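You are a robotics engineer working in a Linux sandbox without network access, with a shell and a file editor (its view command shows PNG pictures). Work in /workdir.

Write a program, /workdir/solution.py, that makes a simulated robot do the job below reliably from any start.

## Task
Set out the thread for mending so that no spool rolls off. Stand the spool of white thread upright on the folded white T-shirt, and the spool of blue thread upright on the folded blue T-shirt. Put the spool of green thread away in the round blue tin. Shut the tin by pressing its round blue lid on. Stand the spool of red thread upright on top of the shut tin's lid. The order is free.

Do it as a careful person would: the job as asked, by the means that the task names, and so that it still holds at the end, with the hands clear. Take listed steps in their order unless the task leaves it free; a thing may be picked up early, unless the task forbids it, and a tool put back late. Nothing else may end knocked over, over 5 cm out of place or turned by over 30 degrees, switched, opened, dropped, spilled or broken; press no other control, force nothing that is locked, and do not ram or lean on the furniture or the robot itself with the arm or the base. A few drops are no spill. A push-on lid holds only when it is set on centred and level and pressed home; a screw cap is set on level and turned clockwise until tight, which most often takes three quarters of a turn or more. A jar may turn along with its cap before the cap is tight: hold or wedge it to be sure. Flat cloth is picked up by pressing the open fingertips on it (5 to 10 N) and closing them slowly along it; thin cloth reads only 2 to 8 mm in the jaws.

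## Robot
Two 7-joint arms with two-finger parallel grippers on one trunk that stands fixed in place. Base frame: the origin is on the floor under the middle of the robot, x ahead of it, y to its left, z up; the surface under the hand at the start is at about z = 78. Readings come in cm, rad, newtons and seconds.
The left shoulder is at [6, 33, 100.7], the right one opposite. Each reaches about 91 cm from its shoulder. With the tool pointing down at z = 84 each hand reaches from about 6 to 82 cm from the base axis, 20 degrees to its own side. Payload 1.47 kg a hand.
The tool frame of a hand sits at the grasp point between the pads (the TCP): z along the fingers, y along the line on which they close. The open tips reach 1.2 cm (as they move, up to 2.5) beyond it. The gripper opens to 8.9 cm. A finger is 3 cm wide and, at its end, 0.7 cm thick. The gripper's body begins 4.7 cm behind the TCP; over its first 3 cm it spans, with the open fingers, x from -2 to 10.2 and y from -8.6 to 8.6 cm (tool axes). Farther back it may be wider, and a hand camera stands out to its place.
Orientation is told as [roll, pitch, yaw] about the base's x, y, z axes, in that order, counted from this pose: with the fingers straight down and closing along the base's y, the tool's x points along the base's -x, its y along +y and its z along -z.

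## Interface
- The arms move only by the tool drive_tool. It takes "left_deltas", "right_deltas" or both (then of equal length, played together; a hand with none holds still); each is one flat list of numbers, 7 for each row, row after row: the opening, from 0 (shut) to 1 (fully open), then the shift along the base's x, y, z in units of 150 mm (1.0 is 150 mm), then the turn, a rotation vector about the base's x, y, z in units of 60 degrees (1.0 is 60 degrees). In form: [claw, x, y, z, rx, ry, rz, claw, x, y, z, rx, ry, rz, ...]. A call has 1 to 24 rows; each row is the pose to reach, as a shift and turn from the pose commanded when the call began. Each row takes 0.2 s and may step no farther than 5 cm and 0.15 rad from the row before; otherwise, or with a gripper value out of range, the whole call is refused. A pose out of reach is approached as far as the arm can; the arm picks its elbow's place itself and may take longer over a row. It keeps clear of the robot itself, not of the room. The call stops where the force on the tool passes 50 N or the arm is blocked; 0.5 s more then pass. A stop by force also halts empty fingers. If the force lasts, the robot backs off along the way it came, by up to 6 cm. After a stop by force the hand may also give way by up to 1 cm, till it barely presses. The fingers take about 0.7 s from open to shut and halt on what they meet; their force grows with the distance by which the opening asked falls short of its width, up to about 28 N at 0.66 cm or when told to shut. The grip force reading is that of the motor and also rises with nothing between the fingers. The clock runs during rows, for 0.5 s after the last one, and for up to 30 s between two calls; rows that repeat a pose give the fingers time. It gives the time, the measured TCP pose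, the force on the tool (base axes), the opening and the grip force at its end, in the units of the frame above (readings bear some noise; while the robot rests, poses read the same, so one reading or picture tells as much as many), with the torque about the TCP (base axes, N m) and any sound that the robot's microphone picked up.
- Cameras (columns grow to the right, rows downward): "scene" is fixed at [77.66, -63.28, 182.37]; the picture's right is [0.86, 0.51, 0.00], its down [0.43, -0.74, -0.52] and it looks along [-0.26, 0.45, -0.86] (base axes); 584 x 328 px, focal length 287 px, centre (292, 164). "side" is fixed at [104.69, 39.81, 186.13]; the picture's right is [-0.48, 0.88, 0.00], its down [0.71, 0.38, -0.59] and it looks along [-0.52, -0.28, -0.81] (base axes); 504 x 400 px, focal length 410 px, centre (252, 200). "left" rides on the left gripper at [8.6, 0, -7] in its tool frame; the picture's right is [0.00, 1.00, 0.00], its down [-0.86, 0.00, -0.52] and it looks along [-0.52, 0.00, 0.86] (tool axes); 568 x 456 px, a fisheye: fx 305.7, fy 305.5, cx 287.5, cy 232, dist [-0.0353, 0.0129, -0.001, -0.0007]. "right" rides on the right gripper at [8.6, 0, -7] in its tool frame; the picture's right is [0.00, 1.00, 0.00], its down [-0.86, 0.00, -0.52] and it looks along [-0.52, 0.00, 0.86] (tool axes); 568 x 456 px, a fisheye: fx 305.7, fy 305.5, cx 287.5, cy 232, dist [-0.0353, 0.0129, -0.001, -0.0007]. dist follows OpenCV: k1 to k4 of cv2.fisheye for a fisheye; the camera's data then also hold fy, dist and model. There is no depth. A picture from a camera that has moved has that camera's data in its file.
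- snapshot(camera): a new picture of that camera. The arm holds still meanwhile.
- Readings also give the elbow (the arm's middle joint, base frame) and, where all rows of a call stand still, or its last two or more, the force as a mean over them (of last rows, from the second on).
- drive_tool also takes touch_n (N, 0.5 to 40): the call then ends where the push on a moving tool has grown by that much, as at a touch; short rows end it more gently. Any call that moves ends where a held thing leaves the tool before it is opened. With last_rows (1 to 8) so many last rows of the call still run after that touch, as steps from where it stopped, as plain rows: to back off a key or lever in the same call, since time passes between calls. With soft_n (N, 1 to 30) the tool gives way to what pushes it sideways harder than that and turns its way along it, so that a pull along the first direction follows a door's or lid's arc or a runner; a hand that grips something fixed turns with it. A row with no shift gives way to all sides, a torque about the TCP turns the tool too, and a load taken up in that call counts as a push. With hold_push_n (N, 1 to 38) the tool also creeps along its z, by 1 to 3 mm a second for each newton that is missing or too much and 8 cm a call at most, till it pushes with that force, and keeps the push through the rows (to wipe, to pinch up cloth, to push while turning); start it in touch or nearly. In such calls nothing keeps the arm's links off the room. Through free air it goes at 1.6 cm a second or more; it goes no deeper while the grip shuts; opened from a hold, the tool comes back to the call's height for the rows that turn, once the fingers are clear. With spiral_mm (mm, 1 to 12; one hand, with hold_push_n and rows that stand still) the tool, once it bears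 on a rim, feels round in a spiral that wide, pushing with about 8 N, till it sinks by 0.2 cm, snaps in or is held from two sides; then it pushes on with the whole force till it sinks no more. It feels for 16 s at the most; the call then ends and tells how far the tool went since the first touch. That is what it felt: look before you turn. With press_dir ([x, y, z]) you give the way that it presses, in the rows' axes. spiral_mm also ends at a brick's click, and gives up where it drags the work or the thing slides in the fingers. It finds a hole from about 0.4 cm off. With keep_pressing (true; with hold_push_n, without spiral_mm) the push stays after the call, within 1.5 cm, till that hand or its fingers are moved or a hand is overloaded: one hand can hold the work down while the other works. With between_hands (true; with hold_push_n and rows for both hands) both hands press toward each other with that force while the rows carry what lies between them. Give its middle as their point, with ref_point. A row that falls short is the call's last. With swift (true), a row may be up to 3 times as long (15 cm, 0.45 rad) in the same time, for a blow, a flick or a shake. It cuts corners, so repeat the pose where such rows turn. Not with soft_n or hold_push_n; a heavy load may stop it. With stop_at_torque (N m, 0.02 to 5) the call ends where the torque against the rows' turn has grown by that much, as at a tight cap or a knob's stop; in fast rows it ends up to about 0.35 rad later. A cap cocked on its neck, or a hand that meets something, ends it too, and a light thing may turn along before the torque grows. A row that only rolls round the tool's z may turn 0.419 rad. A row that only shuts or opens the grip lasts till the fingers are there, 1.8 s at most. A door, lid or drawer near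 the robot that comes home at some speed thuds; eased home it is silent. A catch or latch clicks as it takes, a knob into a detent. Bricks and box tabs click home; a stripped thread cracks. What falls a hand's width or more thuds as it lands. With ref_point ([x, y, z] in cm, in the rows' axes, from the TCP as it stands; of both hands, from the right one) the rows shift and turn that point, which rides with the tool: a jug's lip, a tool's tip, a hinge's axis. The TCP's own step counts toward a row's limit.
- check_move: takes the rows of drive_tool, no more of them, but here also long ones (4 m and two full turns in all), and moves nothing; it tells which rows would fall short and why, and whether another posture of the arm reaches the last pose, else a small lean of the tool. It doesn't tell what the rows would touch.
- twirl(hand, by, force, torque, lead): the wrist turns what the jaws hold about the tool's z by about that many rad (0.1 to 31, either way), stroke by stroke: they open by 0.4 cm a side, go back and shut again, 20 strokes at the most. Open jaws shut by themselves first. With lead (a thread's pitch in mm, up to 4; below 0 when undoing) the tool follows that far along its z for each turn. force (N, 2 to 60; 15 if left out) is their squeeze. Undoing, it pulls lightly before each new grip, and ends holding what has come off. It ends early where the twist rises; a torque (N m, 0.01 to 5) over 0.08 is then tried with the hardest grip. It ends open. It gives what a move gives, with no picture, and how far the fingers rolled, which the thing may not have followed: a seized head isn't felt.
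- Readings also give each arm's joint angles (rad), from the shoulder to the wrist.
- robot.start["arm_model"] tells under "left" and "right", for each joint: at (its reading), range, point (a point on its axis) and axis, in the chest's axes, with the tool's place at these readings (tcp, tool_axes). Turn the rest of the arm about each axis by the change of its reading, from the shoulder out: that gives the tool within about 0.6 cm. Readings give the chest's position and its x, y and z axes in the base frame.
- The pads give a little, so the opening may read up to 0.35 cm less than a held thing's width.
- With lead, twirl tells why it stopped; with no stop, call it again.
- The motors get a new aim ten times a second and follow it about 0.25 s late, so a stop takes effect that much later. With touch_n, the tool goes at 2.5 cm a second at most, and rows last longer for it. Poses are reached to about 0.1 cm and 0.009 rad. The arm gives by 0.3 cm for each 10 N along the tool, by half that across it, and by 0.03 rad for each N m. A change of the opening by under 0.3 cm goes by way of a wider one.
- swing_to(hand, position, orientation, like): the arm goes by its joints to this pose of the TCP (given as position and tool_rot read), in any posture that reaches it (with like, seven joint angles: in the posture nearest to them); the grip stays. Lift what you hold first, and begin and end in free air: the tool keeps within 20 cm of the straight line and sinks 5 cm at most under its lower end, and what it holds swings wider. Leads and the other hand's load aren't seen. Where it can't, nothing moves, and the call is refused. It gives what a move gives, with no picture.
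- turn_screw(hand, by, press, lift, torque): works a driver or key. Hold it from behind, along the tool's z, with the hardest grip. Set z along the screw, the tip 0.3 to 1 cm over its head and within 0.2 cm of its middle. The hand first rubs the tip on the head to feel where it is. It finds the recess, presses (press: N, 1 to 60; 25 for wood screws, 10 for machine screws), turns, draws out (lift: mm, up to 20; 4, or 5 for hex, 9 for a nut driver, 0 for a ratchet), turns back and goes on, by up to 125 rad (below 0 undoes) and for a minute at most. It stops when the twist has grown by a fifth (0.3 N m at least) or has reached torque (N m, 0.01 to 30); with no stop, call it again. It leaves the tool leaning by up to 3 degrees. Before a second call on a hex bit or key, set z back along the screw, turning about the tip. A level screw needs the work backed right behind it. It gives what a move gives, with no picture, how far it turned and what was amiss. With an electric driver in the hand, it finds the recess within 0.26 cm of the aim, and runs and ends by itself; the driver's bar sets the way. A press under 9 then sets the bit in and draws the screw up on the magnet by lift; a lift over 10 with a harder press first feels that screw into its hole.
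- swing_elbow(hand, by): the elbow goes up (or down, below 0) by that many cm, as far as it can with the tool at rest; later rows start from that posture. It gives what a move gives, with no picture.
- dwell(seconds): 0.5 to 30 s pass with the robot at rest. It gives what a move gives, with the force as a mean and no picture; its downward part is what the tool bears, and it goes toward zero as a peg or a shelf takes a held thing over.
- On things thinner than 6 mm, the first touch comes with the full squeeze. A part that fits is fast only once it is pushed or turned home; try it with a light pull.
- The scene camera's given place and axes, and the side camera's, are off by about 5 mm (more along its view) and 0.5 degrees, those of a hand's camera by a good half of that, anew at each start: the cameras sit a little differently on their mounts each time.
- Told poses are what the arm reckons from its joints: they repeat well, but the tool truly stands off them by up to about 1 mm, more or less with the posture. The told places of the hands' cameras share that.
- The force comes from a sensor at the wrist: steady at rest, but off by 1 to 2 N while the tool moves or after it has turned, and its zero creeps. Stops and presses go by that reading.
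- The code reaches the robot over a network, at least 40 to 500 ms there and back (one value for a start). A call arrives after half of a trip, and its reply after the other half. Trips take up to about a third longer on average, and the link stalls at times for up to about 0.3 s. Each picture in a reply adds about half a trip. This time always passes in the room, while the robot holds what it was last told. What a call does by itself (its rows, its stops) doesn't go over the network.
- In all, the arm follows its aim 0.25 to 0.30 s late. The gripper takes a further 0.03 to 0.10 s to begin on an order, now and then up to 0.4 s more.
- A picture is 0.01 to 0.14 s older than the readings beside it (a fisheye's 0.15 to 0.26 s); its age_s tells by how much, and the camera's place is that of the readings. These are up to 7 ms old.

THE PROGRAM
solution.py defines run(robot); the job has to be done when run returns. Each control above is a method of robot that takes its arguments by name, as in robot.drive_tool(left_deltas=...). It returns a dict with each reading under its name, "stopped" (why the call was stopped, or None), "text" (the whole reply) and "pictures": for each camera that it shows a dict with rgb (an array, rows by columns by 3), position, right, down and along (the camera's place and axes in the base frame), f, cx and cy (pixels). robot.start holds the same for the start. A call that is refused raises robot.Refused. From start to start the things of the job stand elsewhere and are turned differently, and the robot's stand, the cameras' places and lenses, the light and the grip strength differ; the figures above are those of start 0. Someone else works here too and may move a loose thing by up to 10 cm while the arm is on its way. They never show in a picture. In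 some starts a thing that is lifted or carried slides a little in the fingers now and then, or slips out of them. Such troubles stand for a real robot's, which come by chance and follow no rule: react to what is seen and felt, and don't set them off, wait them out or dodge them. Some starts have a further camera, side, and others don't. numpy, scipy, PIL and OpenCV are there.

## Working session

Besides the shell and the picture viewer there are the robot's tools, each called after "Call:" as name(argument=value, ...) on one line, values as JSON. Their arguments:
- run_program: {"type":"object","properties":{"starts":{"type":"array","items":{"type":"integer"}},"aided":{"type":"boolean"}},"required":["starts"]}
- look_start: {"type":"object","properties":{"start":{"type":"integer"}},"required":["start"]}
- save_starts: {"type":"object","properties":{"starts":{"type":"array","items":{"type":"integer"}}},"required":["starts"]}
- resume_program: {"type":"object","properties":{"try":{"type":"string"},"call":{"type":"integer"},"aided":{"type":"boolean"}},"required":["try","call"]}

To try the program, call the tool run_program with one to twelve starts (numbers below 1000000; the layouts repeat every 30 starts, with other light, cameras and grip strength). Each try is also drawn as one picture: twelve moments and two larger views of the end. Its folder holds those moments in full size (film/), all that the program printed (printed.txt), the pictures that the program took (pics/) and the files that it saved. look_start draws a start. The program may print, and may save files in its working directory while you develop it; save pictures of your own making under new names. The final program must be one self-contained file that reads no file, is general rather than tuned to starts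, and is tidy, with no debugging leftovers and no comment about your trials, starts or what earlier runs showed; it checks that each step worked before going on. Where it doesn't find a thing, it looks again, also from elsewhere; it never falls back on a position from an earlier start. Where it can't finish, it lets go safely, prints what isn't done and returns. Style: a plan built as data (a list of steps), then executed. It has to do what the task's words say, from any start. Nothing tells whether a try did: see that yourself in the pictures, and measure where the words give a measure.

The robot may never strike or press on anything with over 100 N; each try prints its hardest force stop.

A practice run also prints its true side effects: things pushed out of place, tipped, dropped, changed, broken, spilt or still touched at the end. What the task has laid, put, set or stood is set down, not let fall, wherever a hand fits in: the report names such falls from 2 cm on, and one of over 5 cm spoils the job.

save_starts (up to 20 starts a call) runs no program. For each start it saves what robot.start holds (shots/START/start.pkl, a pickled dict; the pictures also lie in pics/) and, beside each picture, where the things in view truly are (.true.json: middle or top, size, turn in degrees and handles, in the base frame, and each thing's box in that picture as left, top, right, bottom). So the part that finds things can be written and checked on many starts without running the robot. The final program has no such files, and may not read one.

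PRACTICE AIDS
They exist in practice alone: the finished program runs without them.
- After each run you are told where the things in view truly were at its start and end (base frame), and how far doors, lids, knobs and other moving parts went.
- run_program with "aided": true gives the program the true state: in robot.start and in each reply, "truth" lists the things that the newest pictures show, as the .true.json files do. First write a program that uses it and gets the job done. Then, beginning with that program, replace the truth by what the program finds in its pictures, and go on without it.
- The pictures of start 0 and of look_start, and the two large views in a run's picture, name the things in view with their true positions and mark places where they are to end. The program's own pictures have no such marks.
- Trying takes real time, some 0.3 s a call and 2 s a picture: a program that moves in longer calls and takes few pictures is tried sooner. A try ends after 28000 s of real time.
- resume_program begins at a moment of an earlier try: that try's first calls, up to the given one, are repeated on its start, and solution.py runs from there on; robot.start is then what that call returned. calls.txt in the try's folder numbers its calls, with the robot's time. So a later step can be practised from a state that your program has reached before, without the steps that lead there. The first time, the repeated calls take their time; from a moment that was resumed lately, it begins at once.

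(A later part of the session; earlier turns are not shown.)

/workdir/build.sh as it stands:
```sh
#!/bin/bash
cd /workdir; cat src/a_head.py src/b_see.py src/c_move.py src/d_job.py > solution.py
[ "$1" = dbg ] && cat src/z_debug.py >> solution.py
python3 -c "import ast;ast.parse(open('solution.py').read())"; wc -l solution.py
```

```bash
cd /workdir && cat src/c_move.py
```

```text
# ---------------------------------------------------------------- moving

class Pose(NamedTuple):
    """A TCP position with the tool's yaw and its lean about the closing line."""
    position: np.ndarray
    yaw: float
    lean: float = 0.0

    @property
    def rotation(self):
        return tool_rotation(self.yaw, self.lean)

    def raised(self, by):
        return self._replace(position=self.position + by * UP)

    def at_z(self, z):
        return self.raised(z - self.position[2])


@cache
def hand_outline(width):
    """Points on the fingers, their links, the camera and the wrist, in the tool's axes."""
    tip, outer = tip_reach(width), width / 2 + FINGER_THICKNESS
    profile = [(width / 2, tip), (outer, tip), (outer + 0.2, 0.3), (outer + 1.0, -1.8), (outer + 2.4, -3.3), (7.4, -4.7)]
    points = [(x, side * y, z) for a, b in zip(profile, profile[1:]) for y, z in np.linspace(a, b, 4)
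              for x in np.linspace(-1.5, 1.5, 4) for side in (-1, 1)]
    points += product((-2.0, 0.0, 2.0), np.linspace(-7.4, 7.4, 15), [-4.7])
    points += product(np.linspace(3.0, 10.2, 8), np.linspace(-4.0, 4.0, 7), [-5.7])
    points += [(5.0 * x, 5.0 * y, z) for x, y, _ in spokes(16) for z in np.arange(-8.0, -28.0, -2.5)]
    return np.array(points)


class Hand:
    """One arm with its gripper and camera."""

    def __init__(self, robot, name, readings):
        self.robot, self.name, self.readings = robot, name, readings
        self.side = 1.0 if name == "left" else -1.0
        self.shoulder = np.add(readings["chest position"], readings["arm_model"][name]["point"][0])
        self.yaw_aim = readings[f"{name}_tool_rot"][2]
        self.opening = FULL_WIDTH
        self.grip = None
        self.sounds = ""
        self.mount_error = None
        self.first_view = View(readings["pictures"][name], self.position, self.rotation, self.width)

    @property
    def position(self):
        return np.array(self.readings[f"{self.name}_position"], float)

    @property
    def rotation(self):
        return Rotation.from_euler("xyz", self.readings[f"{self.name}_tool_rot"]).as_matrix() @ TOOL_DOWN

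    @property
    def pose(self):
        (_, across_x, _), (_, across_y, _), (camera_z, _, fingers_z) = self.rotation
        yaw = self.yaw_aim + wrapped(np.arctan2(-across_x, across_y) - self.yaw_aim)
        return Pose(self.position, yaw, np.arctan2(camera_z, -fingers_z))

    @property
    def width(self):
        return self.readings[f"{self.name}_width"]

    @property
    def push(self):
        """The upward force on the tool."""
        return self.readings[f"{self.name}_ft_force"][2]

    def yaw_at(self, place, turn=LEAST_TURN):
        """The yaw at which the last joint, over this place, is wound by so much."""
        return np.arctan2(place[1] - self.shoulder[1], place[0] - self.shoulder[0]) + self.side * turn

    def turn_for(self, place, yaw):
        """How far the last joint has to be wound for this yaw over this place."""
        return self.side * (yaw - self.yaw_at(place, 0.0)) % (2 * np.pi)

    def spare_reach(self, pose):
        """By how much the arm could stretch farther at this pose."""
        back = -pose.rotation[:, 2]
        to_wrist = pose.position + WRIST_LENGTH * back - self.shoulder
        along = to_wrist @ back
        return ARM_LENGTH - np.hypot(along, np.linalg.norm(to_wrist - along * back) - WRIST_OFFSET)

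    def reaches(self, pose):
        """Whether the arm reaches this pose and can come down to it from above."""
        return self.spare_reach(pose.at_z(max(pose.position[2] + 6.0, RIM_Z + 6.0))) > 0.5

    def capped(self, pose):
        """The pose, lowered as far as the arm's reach demands."""
        while pose.position[2] > RIM_Z and self.spare_reach(pose) < 0.4:
            pose = pose.raised(-0.5)
        return pose

    def look(self):
        picture = self.robot.snapshot(camera=self.name)["pictures"][self.name]
        shot = picture, self.position, self.rotation, self.width
        if self.mount_error is None:
            self.mount_error = find_mount_error([self.first_view, View(*shot)])
        return View(*shot, self.mount_error)

    def drive(self, rows, **options):
        """Plays rows of (shift, rotation vector); gives the reason if the call was stopped."""
        claw = self.opening / FULL_WIDTH
        flat = [float(x) for shift, turn in rows for x in (claw, *(shift / 15.0), *(turn / (np.pi / 3)))]
        reply = self.robot.drive_tool(**{f"{self.name}_deltas": flat}, **options)
        self.readings.update(reply)
        self.sounds += " ".join(line for line in reply["text"].splitlines() if line.startswith("heard"))
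        return reply["stopped"]

    def hold_still(self, rows=2, **options):
        return self.drive([(np.zeros(3), np.zeros(3))] * rows, **options)

    def follow(self, poses, step, **options):
        """Goes through poses in straight lines; gives the reason if stopped."""
        path = [np.hstack(self.pose)]
        for goal in map(np.hstack, poses):
            change = goal - path[-1]
            count = max(np.linalg.norm(change[:3]) / step, np.linalg.norm(change[3:]) / 0.11, 1.0)
            path += list(np.linspace(path[-1], goal, int(np.ceil(count)) + 1)[1:])
        path = np.array(path[1:] + path[-1:])
        for part in np.array_split(path, int(np.ceil(len(path) / 24))):
            position, rotation = self.position, self.rotation
            if np.linalg.norm(part[0, :3] - position) > step + 1.0:
                return "the arm fell short"
            self.yaw_aim = part[len(part) // 2, 3]
            rows = [(row[:3] - position, Rotation.from_matrix(tool_rotation(*row[3:]) @ rotation.T).as_rotvec())
                    for row in part]
            stopped = self.drive(rows, **options)
            if stopped:
                return stopped
        return None

    def move(self, *poses, step=1.5):
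        """Like follow, but it is a Trouble not to arrive."""
        stopped = self.follow(poses, step)
        if not stopped and np.linalg.norm(self.position - poses[-1].position) > 0.3:
            stopped = self.follow(poses[-1:], 1.0)
        if stopped or np.linalg.norm(self.position - poses[-1].position) > 0.8:
            raise Trouble(f"the {self.name} hand didn't arrive ({stopped or 'it fell short'})")

    def feel_to(self, pose, step=0.5, force=3.0):
        """Goes slowly to a pose and tells whether it touched something on the way."""
        return self.follow([pose], step, touch_n=force) is not None

    def sink_to(self, pose):
        """Goes slowly to a pose; it is a Trouble to touch anything."""
        if np.linalg.norm(self.position - pose.position) > 0.3 and self.feel_to(pose):
            self.check_grip()
            raise Trouble(f"something is in the {self.name} hand's way")

    def travel(self, goal, heights, margin, step):
        """Crosses to above a pose, no higher than it takes for hand and load to clear the heights by a margin."""
        outline = hand_outline(round(max(self.width, self.opening), 1))
        if self.grip:
            outline = np.concatenate([outline, self.grip.load])
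        start, end = np.hstack(self.pose), np.hstack(goal)
        count = max(apart(start, end) / step, np.linalg.norm((end - start)[3:]) / 0.11, 1.0)
        poses = [Pose(row[:3], *row[3:]) for row in np.linspace(start, end, int(np.ceil(count)) + 1)]
        places = np.array([pose.position for pose in poses])
        needed = places[:, 2] + margin - Terrain(heights, 2.0).headroom(
            np.array([pose.position + outline @ pose.rotation.T for pose in poses]))
        arriving = apart(places, end) < TIN_RADIUS
        needed[arriving] = np.maximum.accumulate(needed[arriving])
        levels = np.maximum((needed - apart(places[:, None], places)).max(1), places[:, 2])
        poses = [self.capped(pose.at_z(z)) for pose, z in zip(poses, levels)]
        if poses[0].position[2] > start[2] + 0.3:
            self.move(poses[0], step=1.2)
            self.check_grip()
        self.move(*poses[1:], step=1.25 * step)
        self.check_grip()

    def set_opening(self, opening):
        self.opening = opening
        if self.hold_still():
            self.hold_still()

    def check_grip(self):
        if self.grip and abs(self.width - self.grip.span) > 0.65:
            raise Trouble(f"the {self.name} hand doesn't hold the {self.grip.thing} (any more)")

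    def go_high(self, spot, yaw):
        """Rises and goes to a high spot, given as for the left hand."""
        pose = Pose(np.multiply(spot, [1.0, self.side, 1.0]), self.side * yaw)
        if np.linalg.norm(self.position - pose.position) > 1.0:
            if self.position[2] < SAFE_Z - 1.0:
                self.move(self.capped(self.pose.at_z(SAFE_Z)))
            self.opening = FULL_WIDTH
            self.move(pose, step=3.8)
```

```bash
cd /workdir && sed -n 1,330p src/d_job.py
```

```text
# ---------------------------------------------------------------- choosing grips

@dataclass
class Grip:
    """A way to take hold of a thing, with what is needed to carry it and set it down."""
    thing: str
    pose: Pose
    opening: float
    span: float
    centre: np.ndarray
    body: np.ndarray
    upright: bool = True
    tipping: float = 0.0
    heading: float = None
    cost: float = 0.0

    @property
    def load(self):
        """Points on the held thing, in the tool's axes."""
        return (self.body - self.pose.position) @ self.pose.rotation

    def move_by(self, shift):
        self.pose = self.pose._replace(position=self.pose.position + shift)
        self.centre, self.body = self.centre + shift, self.body + shift

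    def put_pose(self, centre, yaw):
        """The tool's pose that brings the thing's middle to this point, tipped as planned."""
        lean = self.pose.lean + self.tipping
        offset = (self.centre - self.pose.position) @ self.pose.rotation
        return Pose(centre - tool_rotation(yaw, lean) @ offset, yaw, lean)


def body_points(thing, radii, levels):
    """Rings of points about a round thing's axis."""
    across = unit(np.cross(thing.axis, [0.6, 0.8, 0.001]))
    rays = spokes(32)[:, :2] @ [across, np.cross(thing.axis, across)]
    return np.concatenate([thing.centre + r * rays + level * thing.axis for r, level in product(radii, levels)])


def lowest_tcp(lean):
    """The TCP's height over a surface at which the shut fingertips just clear it."""
    return 0.3 + tip_reach(0.0) * np.cos(lean) + FINGER_WIDTH / 2 * abs(np.sin(lean))


def spool_grips(hand, spool, stand, any_end):
    """Groups of grips on a spool that differ only in yaw or opening; stand says whether it is to end upright."""
    def grip(tcp, yaw, lean, opening, span=2.6, **more):
        return Grip(f"{spool.colour} spool", Pose(tcp, yaw, lean), opening, span, spool.centre, body, stand, **more)

    body = body_points(spool, [SPOOL_RADIUS], [-SPOOL_HEIGHT / 2, 0.0, SPOOL_HEIGHT / 2])
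    if spool.upright:
        foot = spool.centre - SPOOL_HEIGHT / 2 * UP
        for lean, shallow in product(REACHING_LEANS, (0.0, 0.7, 1.4)):
            yield [grip(foot + (lowest_tcp(lean) + 0.2 + shallow) * UP, hand.yaw_at(foot, turn), lean, opening,
                        cost=0.3 * shallow - lean + 0.2 * (turn - LEAST_TURN) - 0.03 * opening)
                   for turn in HANDY_TURNS for opening in (4.4, 5.2, 6.0)]
        return
    floor = spool.centre - SPOOL_RADIUS * UP
    hole_yaw = np.arctan2(-spool.axis[1], -spool.axis[0])
    for quarter in range(4):
        turn = hand.turn_for(floor, hole_yaw + quarter * np.pi / 2)
        if not LEAST_TURN <= turn <= MOST_TURN:
            continue
        yaw = hand.yaw_at(floor, turn)
        camera_side = tool_rotation(yaw, 0.0)[:, 0]
        slope = np.arcsin(spool.axis[2] * (spool.axis @ camera_side))
        if stand and (quarter == 0 or quarter == 2 and any_end) and slope > -0.15:
            tcp = floor + 1.7 * camera_side + (lowest_tcp(RAISING_LEAN) + 1.7 * slope) * UP
            yield [grip(tcp, yaw, RAISING_LEAN, opening, tipping=np.pi / 2 - slope, heading=0.0, cost=-0.03 * opening)
                   for opening in (4.4, 5.2, 6.0)]
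        if not stand:
            span = SPOOL_HEIGHT if quarter % 2 else 2.6
            for lean, shift in product((0.0, -0.3, 0.3, -0.5), (0.0, 0.8, -0.8)):
                tcp = floor + shift * camera_side + (lowest_tcp(lean) + abs(slope)) * UP
                yield [grip(tcp + np.tan(lean) * -1.4 * camera_side, yaw, lean, span + gap, span, tipping=-slope,
                            heading=quarter * np.pi / 2, cost=abs(lean) + 0.3 * abs(shift) - 0.03 * gap)
                       for gap in (1.6, 2.4, 3.2)]


def knob_grip(lid, yaw, lean, tilt=0.0):
    """A grip on the knob of a lid that is tilted by so much about the closing line."""
    tcp = lid.centre + lowest_tcp(lean - tilt) * lid.axis
    tcp += np.tan(tilt - lean) * 1.8 * tool_rotation(yaw, tilt)[:, 0]
    body = body_points(lid, np.linspace(1.0, LID_RADIUS, 6), [-LID_HEIGHT])
    return Grip("lid", Pose(tcp, yaw, lean), 5.2, 2 * KNOB_RADIUS, lid.centre, body, tipping=-tilt)


class Chooser:
    """Picks the grips and set-downs that leave the hand most room."""
    MARGINS = (0.2, 0.4, 0.6, 0.8, 1.2)

    def __init__(self, scene, name, thing):
        heights = scene.heights(without=name, surveyed_to=thing.centre[0] + 8.0)
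        self.terrains = [Terrain(heights, margin) for margin in self.MARGINS]

    def room(self, hand, pose, opening):
        """The widest margin that the hand keeps at a pose, or -inf if it is out of reach or touches."""
        if not hand.reaches(pose):
            return -np.inf
        points = pose.position + hand_outline(opening) @ pose.rotation.T
        return max((margin for margin, terrain in zip(self.MARGINS, self.terrains) if terrain.headroom(points) > 0.1),
                   default=-np.inf)

    def best_grip(self, hand, grips):
        """The best of these grips, as (merit, grip)."""
        return max(((min(self.room(hand, g.pose, g.opening), (g.opening - g.span) / 2) - g.cost, g) for g in grips),
                   key=itemgetter(0))

    def best_put(self, hand, grip, places):
        """The best pose for setting a spool down at one of the places, as (merit, pose)."""
        options = [(-np.inf, None)]
        for rank, place in enumerate(places):
            centre = place + (SPOOL_HEIGHT / 2 if grip.upright else SPOOL_RADIUS) * UP
            for turn in HANDY_TURNS[::2]:
                pose = grip.put_pose(centre, hand.yaw_at(place, turn))
                awkward = turn - LEAST_TURN if grip.heading is None else abs(
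                    wrapped(turn - SIDEWAYS_TURN - hand.side * grip.heading, np.pi))
                options.append((self.room(hand, pose, grip.span + RELEASE_GAP) - 0.4 * awkward - 0.02 * rank, pose))
        return max(options, key=itemgetter(0))

    def best_move(self, hands, spool, places_for, stand, any_end):
        """The best (hand, grip, places) for taking a spool to the places that places_for(hand) gives; or None."""
        best, best_merit = None, -np.inf
        for hand in hands:
            places = places_for(hand)
            stretch = 0.01 * max((apart(hand.shoulder, place) for place in [spool.centre, *places[:1]]))
            for grips in spool_grips(hand, spool, stand, any_end):
                merit, grip = self.best_grip(hand, grips)
                if merit - stretch > best_merit:
                    merit += 0.5 * (self.best_put(hand, grip, places)[0] - self.MARGINS[-1]) - stretch
                    if merit > best_merit:
                        best, best_merit = (hand, grip, places), merit
        return best


# ---------------------------------------------------------------- the job

class Job:
    """Carries out the plan's steps and keeps track of which of them hold."""

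    def __init__(self, robot):
        readings = dict(robot.start)
        self.hands = [Hand(robot, name, readings) for name in ("left", "right")]
        self.scene = Scene()
        self.done = set()
        self.in_sight = set()
        self.last_seen = {}

    # -------- looking

    def survey(self):
        """Frees the hands, looks over the table, and takes back the steps that no longer hold."""
        scene = self.scene
        self.free_hands()
        views = [hand.look() for hand in self.hands]
        others = list(product(OTHER_OUTLOOKS, self.hands))
        while not self.note_fixtures(views):
            if not others:
                raise Trouble("the tin, its lid or a shirt is nowhere to be seen")
            outlook, hand = others.pop(0)
            self.use(hand).go_high(*outlook)
            views.append(hand.look())
        self.in_sight = scene.note_spools(views, COLOURS - self.done)
        for step in PLAN:
            spool = scene.spools.get(step.name)
            if spool and step.name not in self.in_sight | self.done:
                self.last_seen.setdefault(step.name, scene.spools.pop(step.name).centre)
            elif step.name in self.in_sight and not scene.is_on(step.target, spool):
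                self.done -= {step.name, "check"}
        if not scene.shut:
            self.done -= {"lid", "check"}

    def note_fixtures(self, views):
        """Notes shirts, tin and lid; tells whether the places of all are known. The lid may hide the tin."""
        scene = self.scene
        scene.note_shirts(views)
        tin_seen = not scene.shut and scene.note_tin(views)
        if not scene.note_lid(views):
            return False
        return len(scene.shirts) == 2 and (tin_seen or scene.tin is not None and not scene.lid_lies_flat)

    def look_over(self, place):
        """A close picture of a place, by the nearer hand."""
        hand = self.use(min(self.hands, key=lambda hand: apart(hand.shoulder, place)))
        hand.opening = FULL_WIDTH
        pose = Pose(at_height(place, TABLE_Z + 14.0), hand.yaw_at(place))
        while not hand.reaches(pose):
            pose = pose._replace(position=pose.position + unit((hand.shoulder - place) * [1, 1, 0]))
        self.travel(hand, pose)
        return hand.look()

    def search(self, colour):
        """Looks closely from spot to spot till it finds a spool, beginning where it is likeliest."""
        scene = self.scene
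        likely = [self.last_seen.pop(colour)] if colour in self.last_seen else []
        likely += [spool.centre for spool in scene.unnamed]
        spots = [at_height(corners.mean(0), TABLE_Z) for corners in scene.shirts.values()] + [scene.tin]
        spots += [at_height((scene.tin[0] + x, y), TABLE_Z) for x, y in product((-11, 11), range(-54, 55, 18))]
        first = (likely + spots)[0]
        for spot in likely + sorted(spots, key=lambda spot: (spot[1] * first[1] < 0, apart(spot, first))):
            if colour in scene.note_spools([self.look_over(spot)], {colour}, spot):
                return
        raise Trouble(f"the {colour} spool is nowhere to be seen")

    def sees_spool(self, view, colour, place):
        """Tells whether a close view shows the spool near this place; if not, its pose is forgotten."""
        if colour in self.scene.note_spools([view], {colour}, place):
            return True
        self.scene.spools.pop(colour, None)
        self.last_seen[colour] = place
        self.done -= {colour, "check"}
        return False

    # -------- handling

    def use(self, hand):
        """Moves the other hand out of this one's way."""
        for other in self.hands:
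            if other is not hand:
                other.go_high(*ASIDE)
        return hand

    def travel(self, hand, pose):
        """Brings a hand to above a pose: briskly when empty, gently and low when it carries something."""
        if hand.grip is None:
            hand.travel(pose, self.scene.heights(), margin=5.5, step=2.6)
        elif hand.grip.thing == "lid":
            hand.travel(pose, self.scene.heights(without="lid"), margin=1.6, step=1.6)
        else:
            hand.travel(pose, self.scene.heights(), margin=3.0, step=1.6)

    def hover(self, hand, pose):
        """Brings the empty hand to a pose and takes a picture."""
        pose = hand.capped(pose)
        if apart(hand.position, pose.position) > 1.5 or abs(hand.pose.yaw - pose.yaw) + abs(hand.pose.lean - pose.lean) > 0.2:
            self.travel(hand, pose)
        hand.sink_to(pose)
        return hand.look()

    def take(self, hand, grip):
        """Comes down round a thing and shuts the fingers on it."""
        if hand.feel_to(grip.pose):
            if hand.position[2] > grip.pose.position[2] + 1.0:
                raise Trouble(f"the fingers met something over the {grip.thing}")
            grip.pose = grip.pose.at_z(hand.position[2] + 0.8)
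            hand.move(grip.pose)
        hand.grip = grip
        hand.set_opening(0.0)
        hand.check_grip()

    def set_down(self, hand, pose):
        """Lowers the held thing till it bears on something, opens the fingers and draws them up."""
        if hand.position[2] > pose.position[2] + 4.0:
            hand.sink_to(pose.raised(3.5))
        touched = hand.feel_to(pose.raised(-1.0), step=0.25)
        hand.check_grip()
        if not touched:
            raise Trouble(f"there is nothing under the {hand.grip.thing}")
        self.release(hand)

    def release(self, hand):
        span, hand.grip = hand.grip.span, None
        hand.set_opening(span + RELEASE_GAP)
        hand.move(hand.pose.raised(3.0), step=0.8)

    def free_hands(self):
        """Sets down what a hand still holds, where it took it if it can, and parks both hands."""
        for hand in self.hands:
            if hand.grip and hand.width > 1.0:
                hand.grip.span = hand.width
                try:
                    self.travel(hand, hand.grip.pose)
                    self.set_down(hand, hand.grip.pose)
                except Trouble:
                    if hand.grip and hand.width > 1.0:
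                        hand.feel_to(hand.pose.at_z(TABLE_Z))
            if hand.grip:
                self.last_seen[hand.grip.thing.split()[0]] = hand.position
                self.release(hand)
        for hand in sorted(self.hands, key=lambda hand: hand.position[2]):
            hand.go_high(*PARK)

    # -------- spools

    def choose_move(self, spool, target, any_end):
        """How to get a spool to its target; if it lies or is too far from it, first to a free place."""
        def on_target(hand):
            return scene.places_for(target)

        def on_the_way(hand):
            last = min(self.hands, key=lambda other: apart(other.shoulder, on_target(other)[0]))
            return [place for place in scene.free_places(spool)
                    if all(apart(h.shoulder, place) < EASY_REACH for h in (hand, last))][:10]

        scene = self.scene
        chooser = Chooser(scene, spool.colour, spool)
        ways = [(on_the_way, True), (on_the_way, False)][:1 if spool.upright else 2]
        if target and (spool.upright or target == "tin"):
            ways.insert(0, (on_target, spool.upright))
        for places_for, stand in ways:
            move = chooser.best_move(self.hands, spool, places_for, stand, any_end)
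            if move:
                return *move, places_for is on_target
        return None

    def approach_spool(self, colour, target):
        """Brings a hand close over a spool that two looks have shown in the same place; gives the move, or None."""
        for attempt in range(6):
            if colour not in self.scene.spools:
                self.search(colour)
            spool = self.scene.spools[colour]
            move = self.choose_move(spool, target, attempt > 2)
            if move is None:
                return None
            hand, grip = move[:2]
            self.use(hand).opening = grip.opening
            for height in (8.5, 4.6):
                if not self.sees_spool(self.hover(hand, grip.pose.raised(height)), colour, spool.centre):
                    break
                seen = self.scene.spools[colour]
                shift, alike = seen.centre - spool.centre, seen.axis @ spool.axis
                needs_hole = grip.upright and attempt <= 2
                if np.linalg.norm(shift) > 0.9 or (alike if needs_hole else abs(alike)) < 0.98:
                    break
                spool = seen
                grip.move_by(shift)
            else:
                if Chooser(self.scene, colour, spool).room(hand, grip.pose, grip.opening) > 0.0:
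                    return move
        raise Trouble(f"the {colour} spool doesn't keep its place")
```

```bash
cd /workdir && sed -n 331,800p src/d_job.py; cat src/z_debug.py
```

```text
    def aim_spool(self, hand, target, places):
        """Carries the held spool over a place, following a tin that has moved; gives the pose for setting it down."""
        scene = self.scene
        for _ in range(4):
            chooser = Chooser(scene, None, Sighting(places[0], UP, 1.0))
            pose = chooser.best_put(hand, hand.grip, places)[1]
            if pose is None:
                break
            if apart(hand.position, pose.position) < 1.0 and abs(hand.pose.yaw - pose.yaw) < 0.1:
                return pose
            self.travel(hand, pose.raised(3.0))
            if target not in ("tin", "lid"):
                return pose
            view = hand.look()
            if not (scene.note_tin([view]) if target == "tin" else scene.note_lid([view], scene.lid.centre)):
                raise Trouble(f"the {target} is not where it was")
            places = sorted(scene.places_for(target), key=lambda place: apart(place, hand.position))[:1]
        raise Trouble(f"there is no way to set the {hand.grip.thing} down")

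    def move_spool(self, colour, target):
        """Takes a spool to its target, or a stage toward it; tells whether it is seen on the target afterwards."""
        scene = self.scene
        move = self.approach_spool(colour, target)
        if move is None:
            if scene.is_on(target, scene.spools[colour]):
                return True
            raise Trouble(f"no hand can take the {colour} spool where it is")
        hand, grip, places, direct = move
        self.take(hand, grip)
        del scene.spools[colour]
        pose = self.aim_spool(hand, target if direct else None, places)
        self.set_down(hand, pose)
        hand.move(hand.capped(pose.raised(8.5)))
        if pose.lean > 0.5:
            hand.move(hand.capped(Pose(hand.position + 2.0 * UP, pose.yaw)))
        return self.sees_spool(hand.look(), colour, pose.position) and scene.is_on(target, scene.spools[colour])

    def place_spool(self, step):
        return self.move_spool(step.name, step.target)

    def check_spools(self, step):
        """Looks closely at the standing spools that the survey didn't show."""
        for other in PLAN:
            if other.name in step.after and other.name not in self.in_sight:
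                place = self.scene.spools[other.name].centre
                if not (self.sees_spool(self.look_over(place), other.name, place)
                        and self.scene.is_on(other.target, self.scene.spools[other.name])):
                    self.done.discard(other.name)
        return self.done.issuperset(step.after)

    # -------- the lid

    def take_lid(self, choose):
        """Takes the lid by its knob once two looks have shown it in the same place; choose() gives hand and grip."""
        scene = self.scene
        for _ in range(6):
            hand, grip = choose()
            self.use(hand).opening = grip.opening
            for height in (6.0, 3.0):
                lid = scene.lid
                if not scene.note_lid([self.hover(hand, grip.pose.raised(height))], lid.centre):
                    raise Trouble("the lid is not where it was")
                shift = scene.lid.centre - lid.centre
                if np.linalg.norm(shift) > 0.9 or scene.lid.axis @ lid.axis < 0.998:
                    break
                grip.move_by(shift)
            else:
                tare = hand.push
                self.take(hand, grip)
                return hand, tare
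        raise Trouble("the lid doesn't keep its place")

    def lid_is_fast(self, hand, tare):
        """Pulls the lid up a little: if it is fast, the tin's weight hangs on it, and it is set back."""
        pose = hand.pose
        hand.move(pose.raised(0.8), step=0.2)
        hand.hold_still(4)
        if tare - hand.push < LID_WEIGHT + 0.8:
            return False
        hand.feel_to(pose.raised(-0.3), step=0.15)
        return True

    def lay_lid_flat(self):
        """Takes a lid that rests on or against something and lays it back on the table; tells if it was shut."""
        def choose():
            lid, chooser = scene.lid, Chooser(scene, None, scene.lid)
            downhill, tilt = np.arctan2(lid.axis[1], lid.axis[0]), np.arccos(lid.axis[2])
            options = []
            for hand in self.hands:
                turns = [LEAST_TURN] * 2 if lid.upright else [hand.turn_for(lid.centre, downhill + a) for a in (0, np.pi)]
                for turn, lean in zip(turns, (tilt, -tilt)):
                    grip = knob_grip(lid, hand.yaw_at(lid.centre, turn), lean, lean)
                    if LEAST_TURN <= turn <= MOST_TURN and hand.reaches(Pose(scene.lid_place + 4.0 * UP, 0.0)):
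                        options.append((hand.spare_reach(grip.pose.raised(10.0)) - 2.0 * turn, hand, grip))
            if not options:
                raise Trouble("no hand can take the lid where it is")
            return max(options, key=itemgetter(0))[1:]

        scene = self.scene
        hand, tare = self.take_lid(choose)
        if scene.lid.upright and self.lid_is_fast(hand, tare):
            self.release(hand)
            return True
        places = raster(1.0, scene.lid_place, 6.0).reshape(-1, 3)
        headroom = Terrain(scene.heights(without="lid"), LID_RADIUS + 0.8).headroom(places[:, None])
        place = places[(headroom - 0.05 * apart(places, scene.lid_place)).argmax()]
        pose = hand.grip.put_pose(at_height(place, LOOSE_LID_Z), hand.yaw_at(place))
        hand.move(hand.capped(hand.pose.raised(5.0)), step=0.8)
        self.travel(hand, pose.raised(2.0))
        self.set_down(hand, pose)
        return False

    def press_lid_on(self):
        """Measures the tin, fetches the lid, sets it on and presses it home; tells whether it is fast."""
        def choose():
            for lean in REACHING_LEANS:
                for hand in sorted(self.hands, key=lambda hand: apart(hand.shoulder, scene.tin + scene.lid.centre)):
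                    yaw = hand.side * max(hand.side * hand.yaw_at(place) for place in (scene.lid.centre, scene.tin))
                    grip = knob_grip(scene.lid, yaw, lean)
                    if hand.reaches(grip.pose) and hand.reaches(grip.put_pose(scene.tin - 2.0 * UP, yaw)):
                        return hand, grip
            raise Trouble("no hand reaches both the lid and the tin")

        scene = self.scene
        hand, grip = choose()
        self.use(hand).opening = grip.opening
        self.measure_tin(hand, grip.pose)
        hand, tare = self.take_lid(choose)
        if not scene.lid_lies_flat:
            raise Trouble("the lid doesn't lie flat")
        grip = hand.grip
        home = grip.put_pose(at_height(scene.tin, SHUT_LID_Z), grip.pose.yaw)
        self.travel(hand, home.raised(LID_HEIGHT + 1.2))
        expected = hand.position + at_height(scene.tin, SHUT_LID_Z) - home.position
        held = fit_circle(hand.look(), expected, LID_RADIUS, LID_HEIGHT)
        home = home._replace(position=home.position + (expected - held) * [1, 1, 0])
        hand.move(home.at_z(hand.position[2]), step=0.5)
        hand.sounds = ""
        hand.feel_to(home.raised(-0.6), step=0.25, force=4.0)
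        hand.check_grip()
        if hand.position[2] - home.position[2] > 0.7 + max(expected[2] - held[2], 0.0):
            raise Trouble("the lid doesn't go down over the rim")
        for force in (16.0, 28.0):
            hand.hold_still(6, hold_push_n=force, press_dir=[0.0, 0.0, -1.0])
            if "snap" in hand.sounds:
                break
        else:
            if not self.lid_is_fast(hand, tare):
                raise Trouble("the lid doesn't snap on")
        self.release(hand)
        return True

    def measure_tin(self, hand, like):
        """Measures the rim from right above it, and makes sure that the green spool alone is inside."""
        scene = self.scene
        for _ in range(4):
            before = scene.tin
            view = self.hover(hand, like._replace(position=before + 6.0 * UP))
            if not scene.note_tin([view]):
                raise Trouble("the tin is not where it was")
            if apart(before, scene.tin) < 1.0:
                break
        self.sees_spool(view, "green", scene.tin)
        if [colour for colour, spool in scene.spools.items() if scene.is_on("tin", spool)] != ["green"]:
            raise Trouble("the tin doesn't hold the green spool alone")

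    def shut_tin(self, step):
        """Shuts the tin, or clears the way for that; tells whether it is shut."""
        scene = self.scene
        for colour, spool in scene.spools.items():
            if scene.lid_lies_flat and apart(spool.centre, scene.lid.centre) < LID_RADIUS:
                self.move_spool(colour, None)
                return False
        scene.shut = self.press_lid_on() if scene.lid_lies_flat else self.lay_lid_flat()
        return scene.shut


@dataclass(frozen=True)
class Step:
    """One step of the plan; its action tells whether the step now holds."""
    name: str
    words: str
    action: Callable
    target: str = None
    after: tuple = ()


PLAN = [
    Step("white", "stand the white spool on the white shirt", Job.place_spool, target="white"),
    Step("blue", "stand the blue spool on the blue shirt", Job.place_spool, target="blue"),
    Step("green", "put the green spool in the tin", Job.place_spool, target="tin"),
    Step("lid", "press the lid on the tin", Job.shut_tin, after=("green",)),
    Step("red", "stand the red spool on the shut tin's lid", Job.place_spool, target="lid", after=("lid",)),
    Step("check", "see that the spools still stand", Job.check_spools, after=("white", "blue", "red")),
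]


def run(robot):
    job = Job(robot)
    troubles = Counter()
    for _ in range(MOST_ROUNDS):
        step = None
        try:
            job.survey()
            ready = [s for s in PLAN
                     if s.name not in job.done and job.done.issuperset(s.after) and troubles[s] < MOST_TROUBLES]
            if not ready:
                break
            step = min(ready, key=lambda s: troubles[s] // 2)
            if step.action(job, step):
                job.done.add(step.name)
        except (Trouble, robot.Refused) as trouble:
            print(f"Trouble while trying to {step.words if step else 'survey the table'}: {trouble}")
            troubles[step] += 1
            if troubles[None] >= MOST_TROUBLES:
                break
    try:
        job.free_hands()
    except (Trouble, robot.Refused) as trouble:
        print(f"Trouble while parking the hands: {trouble}")
    undone = [step.words for step in PLAN if step.name not in job.done]
    print("Not done: " + "; ".join(undone) if undone else "All done.")


# ---- development only
import pickle, traceback, time as _time
np.set_printoptions(precision=2, suppress=True)
_run = run
class _Spy:
    def __init__(s, r):
        s.r, s.start, s.Refused, s.last, s.n = r, r.start, r.Refused, {}, 0
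    def truth(s, rep):
        T = rep.get('truth')
        if T is None: return
        T = T['things'] if isinstance(T, dict) else T
        out = []
        for t in T:
            if t['name'] in ('lid', 'thread spool', 'sewing tin', 'folded t-shirt'):
                k = (t['name'], tuple(t['centre']), t.get('tilt'))
                if k not in s.last: s.last[k] = 1; out.append('%s%s/%s' % (t['name'].split()[-1], t['centre'], t.get('tilt')))
        if out: print('    TRUE', *out)
    def __getattr__(s, name):
        def call(**kw):
            s.n += 1
            rep = getattr(s.r, name)(**kw)
            if name == 'drive_tool':
                for h in ('left', 'right'):
                    if h + '_deltas' in kw:
                        extra = [l[:110] for l in rep['text'].split('\n') if not l.startswith(('left', 'right', 'chest', 'clock'))]
                        print('  #%d %s t%s n%d' % (s.n, h[0], rep['clock'], len(kw[h + '_deltas']) // 7), rep[h + '_position'], rep[h + '_tool_rot'], 'F', rep[h + '_ft_force'], 'w', rep[h + '_width'], 'q2,7', rep[h + '_joint angles'][1], rep[h + '_joint angles'][6], extra or '')
            else:
                print('  #%d %s' % (s.n, name), kw if name == 'snapshot' else rep.get('text', '')[-200:])
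            s.truth(rep)
            if name == 'snapshot': s.last_picture = rep['pictures']
            return rep
        return call
_look = Hand.look
def _saved_look(self):
    v = _look(self)
    T = self.robot.__dict__.get('last_truth')
    pickle.dump((self.robot.last_picture[self.name], v.tcp, v.rotation, v.width, self.mount_error, T), open('view_%03d_%s.pkl' % (self.robot.n, self.name), 'wb'))
    return v
Hand.look = _saved_look
def _logged(cls, name, show):
    f = getattr(cls, name)
    def g(self, *a, **k):
        t0 = _time.process_time(); r = f(self, *a, **k)
        print(name, '%.1fs' % (_time.process_time() - t0), show(self, r, *a))
        return r
    setattr(cls, name, g)
_sg = lambda s: s and '%s%s%s%.2f' % (s.colour or '', s.centre, '' if s.upright else s.axis, s.score)
_logged(Scene, 'note_spools', lambda s, r, *a: ' '.join(_sg(s.spools[c]) for c in r) + ' unnamed ' + ' '.join(map(_sg, s.unnamed)))
_logged(Scene, 'note_lid', lambda s, r, *a: r and _sg(s.lid))
_logged(Scene, 'note_tin', lambda s, r, *a: r and s.tin)
_logged(Scene, 'note_shirts', lambda s, r, *a: [c.mean(0) for c in s.shirts.values()])
_logged(Job, 'choose_move', lambda s, r, *a: r and (r[0].name, r[1].pose.position, round(r[0].turn_for(r[1].centre, r[1].pose.yaw), 2), r[1].pose.lean, r[1].opening, r[1].upright, r[2][0], r[3]))
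_logged(Job, 'lid_is_fast', lambda s, r, *a: r)
_truth = _Spy.truth
def _keep(s, rep):
    if rep.get('truth') is not None: s.last_truth = rep['truth']
    _truth(s, rep)
_Spy.truth = _keep
import builtins
_log = open('log.txt', 'w')
def print(*a):
    builtins.print(*a, file=_log, flush=True)
    line = ' '.join(map(str, a))
    if line.startswith(('TROUBLE', 'Trouble', 'Not done', 'All done')): builtins.print(line.replace('Trouble while trying to ','T: ')[:170])
def run(robot):
    spy = _Spy(robot); spy.truth(robot.start)
    try:
        if '_prelude' in globals(): _prelude(spy)
        _run(spy)
    except Exception:
        print(traceback.format_exc()); builtins.print('CRASH', traceback.format_exc()[-300:])
```

```bash
cd /workdir && ./build.sh dbg && ls runs | tail -5
```

```text
1417 solution.py
007_start5
007_start9
008_start0
008_start1
008_start2
```

Call:
run_program(starts=[0,1], aided=true)

```text
start 0: the program ran to its end; ended at 136 s after 63 calls; force stops 0; side effects: none; picture: runs/009_start0/film.png
truly, at the start (base frame, cm): thread spool middle [43.3, 23.7, 80.1], turned -167.0 degrees; folded t-shirt middle [51.1, 48.1, 79.0], turned -176.0 degrees; thread spool middle [39.3, -11.3, 80.1], turned -57.0 degrees; folded t-shirt middle [49.6, -39.3, 79.0], turned -178.0 degrees; thread spool middle [38.8, 7.6, 80.1], turned 83.0 degrees; sewing tin middle [56.0, 12.5, 82.2], turned -90.0 degrees; thread spool middle [38.1, -2.4, 80.1], turned 10.0 degrees; lid middle [56.0, -9.5, 79.7], turned -90.0 degrees
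truly, at the end (base frame, cm): thread spool middle [51.0, 47.1, 82.2], turned 149.0 degrees; folded t-shirt middle [51.1, 48.1, 79.0], turned -176.0 degrees; thread spool middle [49.0, -39.0, 82.2], turned -98.0 degrees; folded t-shirt middle [49.6, -39.3, 79.0], turned -178.0 degrees; thread spool middle [56.1, 12.6, 80.5], turned 99.0 degrees; sewing tin middle [56.0, 12.5, 82.2], turned -90.0 degrees; thread spool middle [38.1, -2.4, 80.1], turned 10.0 degrees; lid middle [56.0, -9.5, 79.7], turned -90.0 degrees
truly, parts that move: iron's heat dial turns from 0 (shut) to 270 (open) degrees: 0 at the start, 0 to 0 on the way, 0 at the end; iron's steam burst button slides from 0 (shut) to 3 (open) mm: -0 at the start, -0 to -0 on the way, -0 at the end; iron's spray button slides from 0 (shut) to 3 (open) mm: -0 at the start, -0 to -0 on the way, -0 at the end; iron's steam slider slides from 0 (shut) to 8 (open) mm: 0 at the start, 0 to 0 on the way, 0 at the end; iron's filler flap turns from 0 (shut) to 100 (open) degrees: -0 at the start, -0 to -0 on the way, -0 at the end
CRASH ~^^
  File "solution.py", line 1215, in choose
    if LEAST_TURN <= turn <= MOST_TURN and hand.reaches(Pose(scene.lid_place + 4.0 * UP, 0.0)):
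                                                             ~~~~~~~~~~~~~~~~^~~~~~~~~~
TypeError: unsupported operand type(s) for +: 'NoneType' and 'float'

start 1: the program ran to its end; ended at 105 s after 49 calls; force stops 0; side effects: none; picture: runs/009_start1/film.png
truly, at the start (base frame, cm): thread spool middle [33.5, 17.9, 80.1], turned 120.0 degrees; folded t-shirt middle [46.5, 41.0, 79.0], turned 0.0 degrees; thread spool middle [36.1, -10.6, 80.1], turned 12.0 degrees; folded t-shirt middle [46.0, -38.0, 79.0], turned 0.0 degrees; thread spool middle [36.1, 0.7, 80.1], turned -32.0 degrees; sewing tin middle [51.0, 12.5, 82.2], turned -90.0 degrees; thread spool middle [37.2, -17.5, 80.1], turned -165.0 degrees; lid middle [51.0, -9.5, 79.7], turned -90.0 degrees
truly, at the end (base frame, cm): thread spool middle [45.5, 38.2, 82.2], turned 58.0 degrees; folded t-shirt middle [46.5, 41.2, 79.0], turned 0.0 degrees; thread spool middle [36.1, -10.6, 80.1], turned 12.0 degrees; folded t-shirt middle [46.0, -38.0, 79.0], turned 0.0 degrees; thread spool middle [51.0, 12.6, 80.5], turned 0.0 degrees; sewing tin middle [51.0, 12.5, 82.2], turned -90.0 degrees; thread spool middle [37.2, -17.5, 80.1], turned -165.0 degrees; lid middle [51.0, -9.5, 79.7], turned -90.0 degrees
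truly, parts that move: iron's heat dial turns from 0 (shut) to 270 (open) degrees: 0 at the start, 0 to 0 on the way, 0 at the end; iron's steam burst button slides from 0 (shut) to 3 (open) mm: -0 at the start, -0 to -0 on the way, -0 at the end; iron's spray button slides from 0 (shut) to 3 (open) mm: -0 at the start, -0 to -0 on the way, -0 at the end; iron's steam slider slides from 0 (shut) to 8 (open) mm: 0 at the start, 0 to 0 on the way, 0 at the end; iron's filler flap turns from 0 (shut) to 100 (open) degrees: -0 at the start, -0 to -0 on the way, -0 at the end
T: stand the blue spool on the blue shirt: no hand can take the blue spool where it is
T: stand the blue spool on the blue shirt: no hand can take the blue spool where it is
CRASH ~^^
  File "solution.py", line 1215, in choose
    if LEAST_TURN <= turn <= MOST_TURN and hand.reaches(Pose(scene.lid_place + 4.0 * UP, 0.0)):
                                                             ~~~~~~~~~~~~~~~~^~~~~~~~~~
TypeError: unsupported operand type(s) for +: 'NoneType' and 'float'
```

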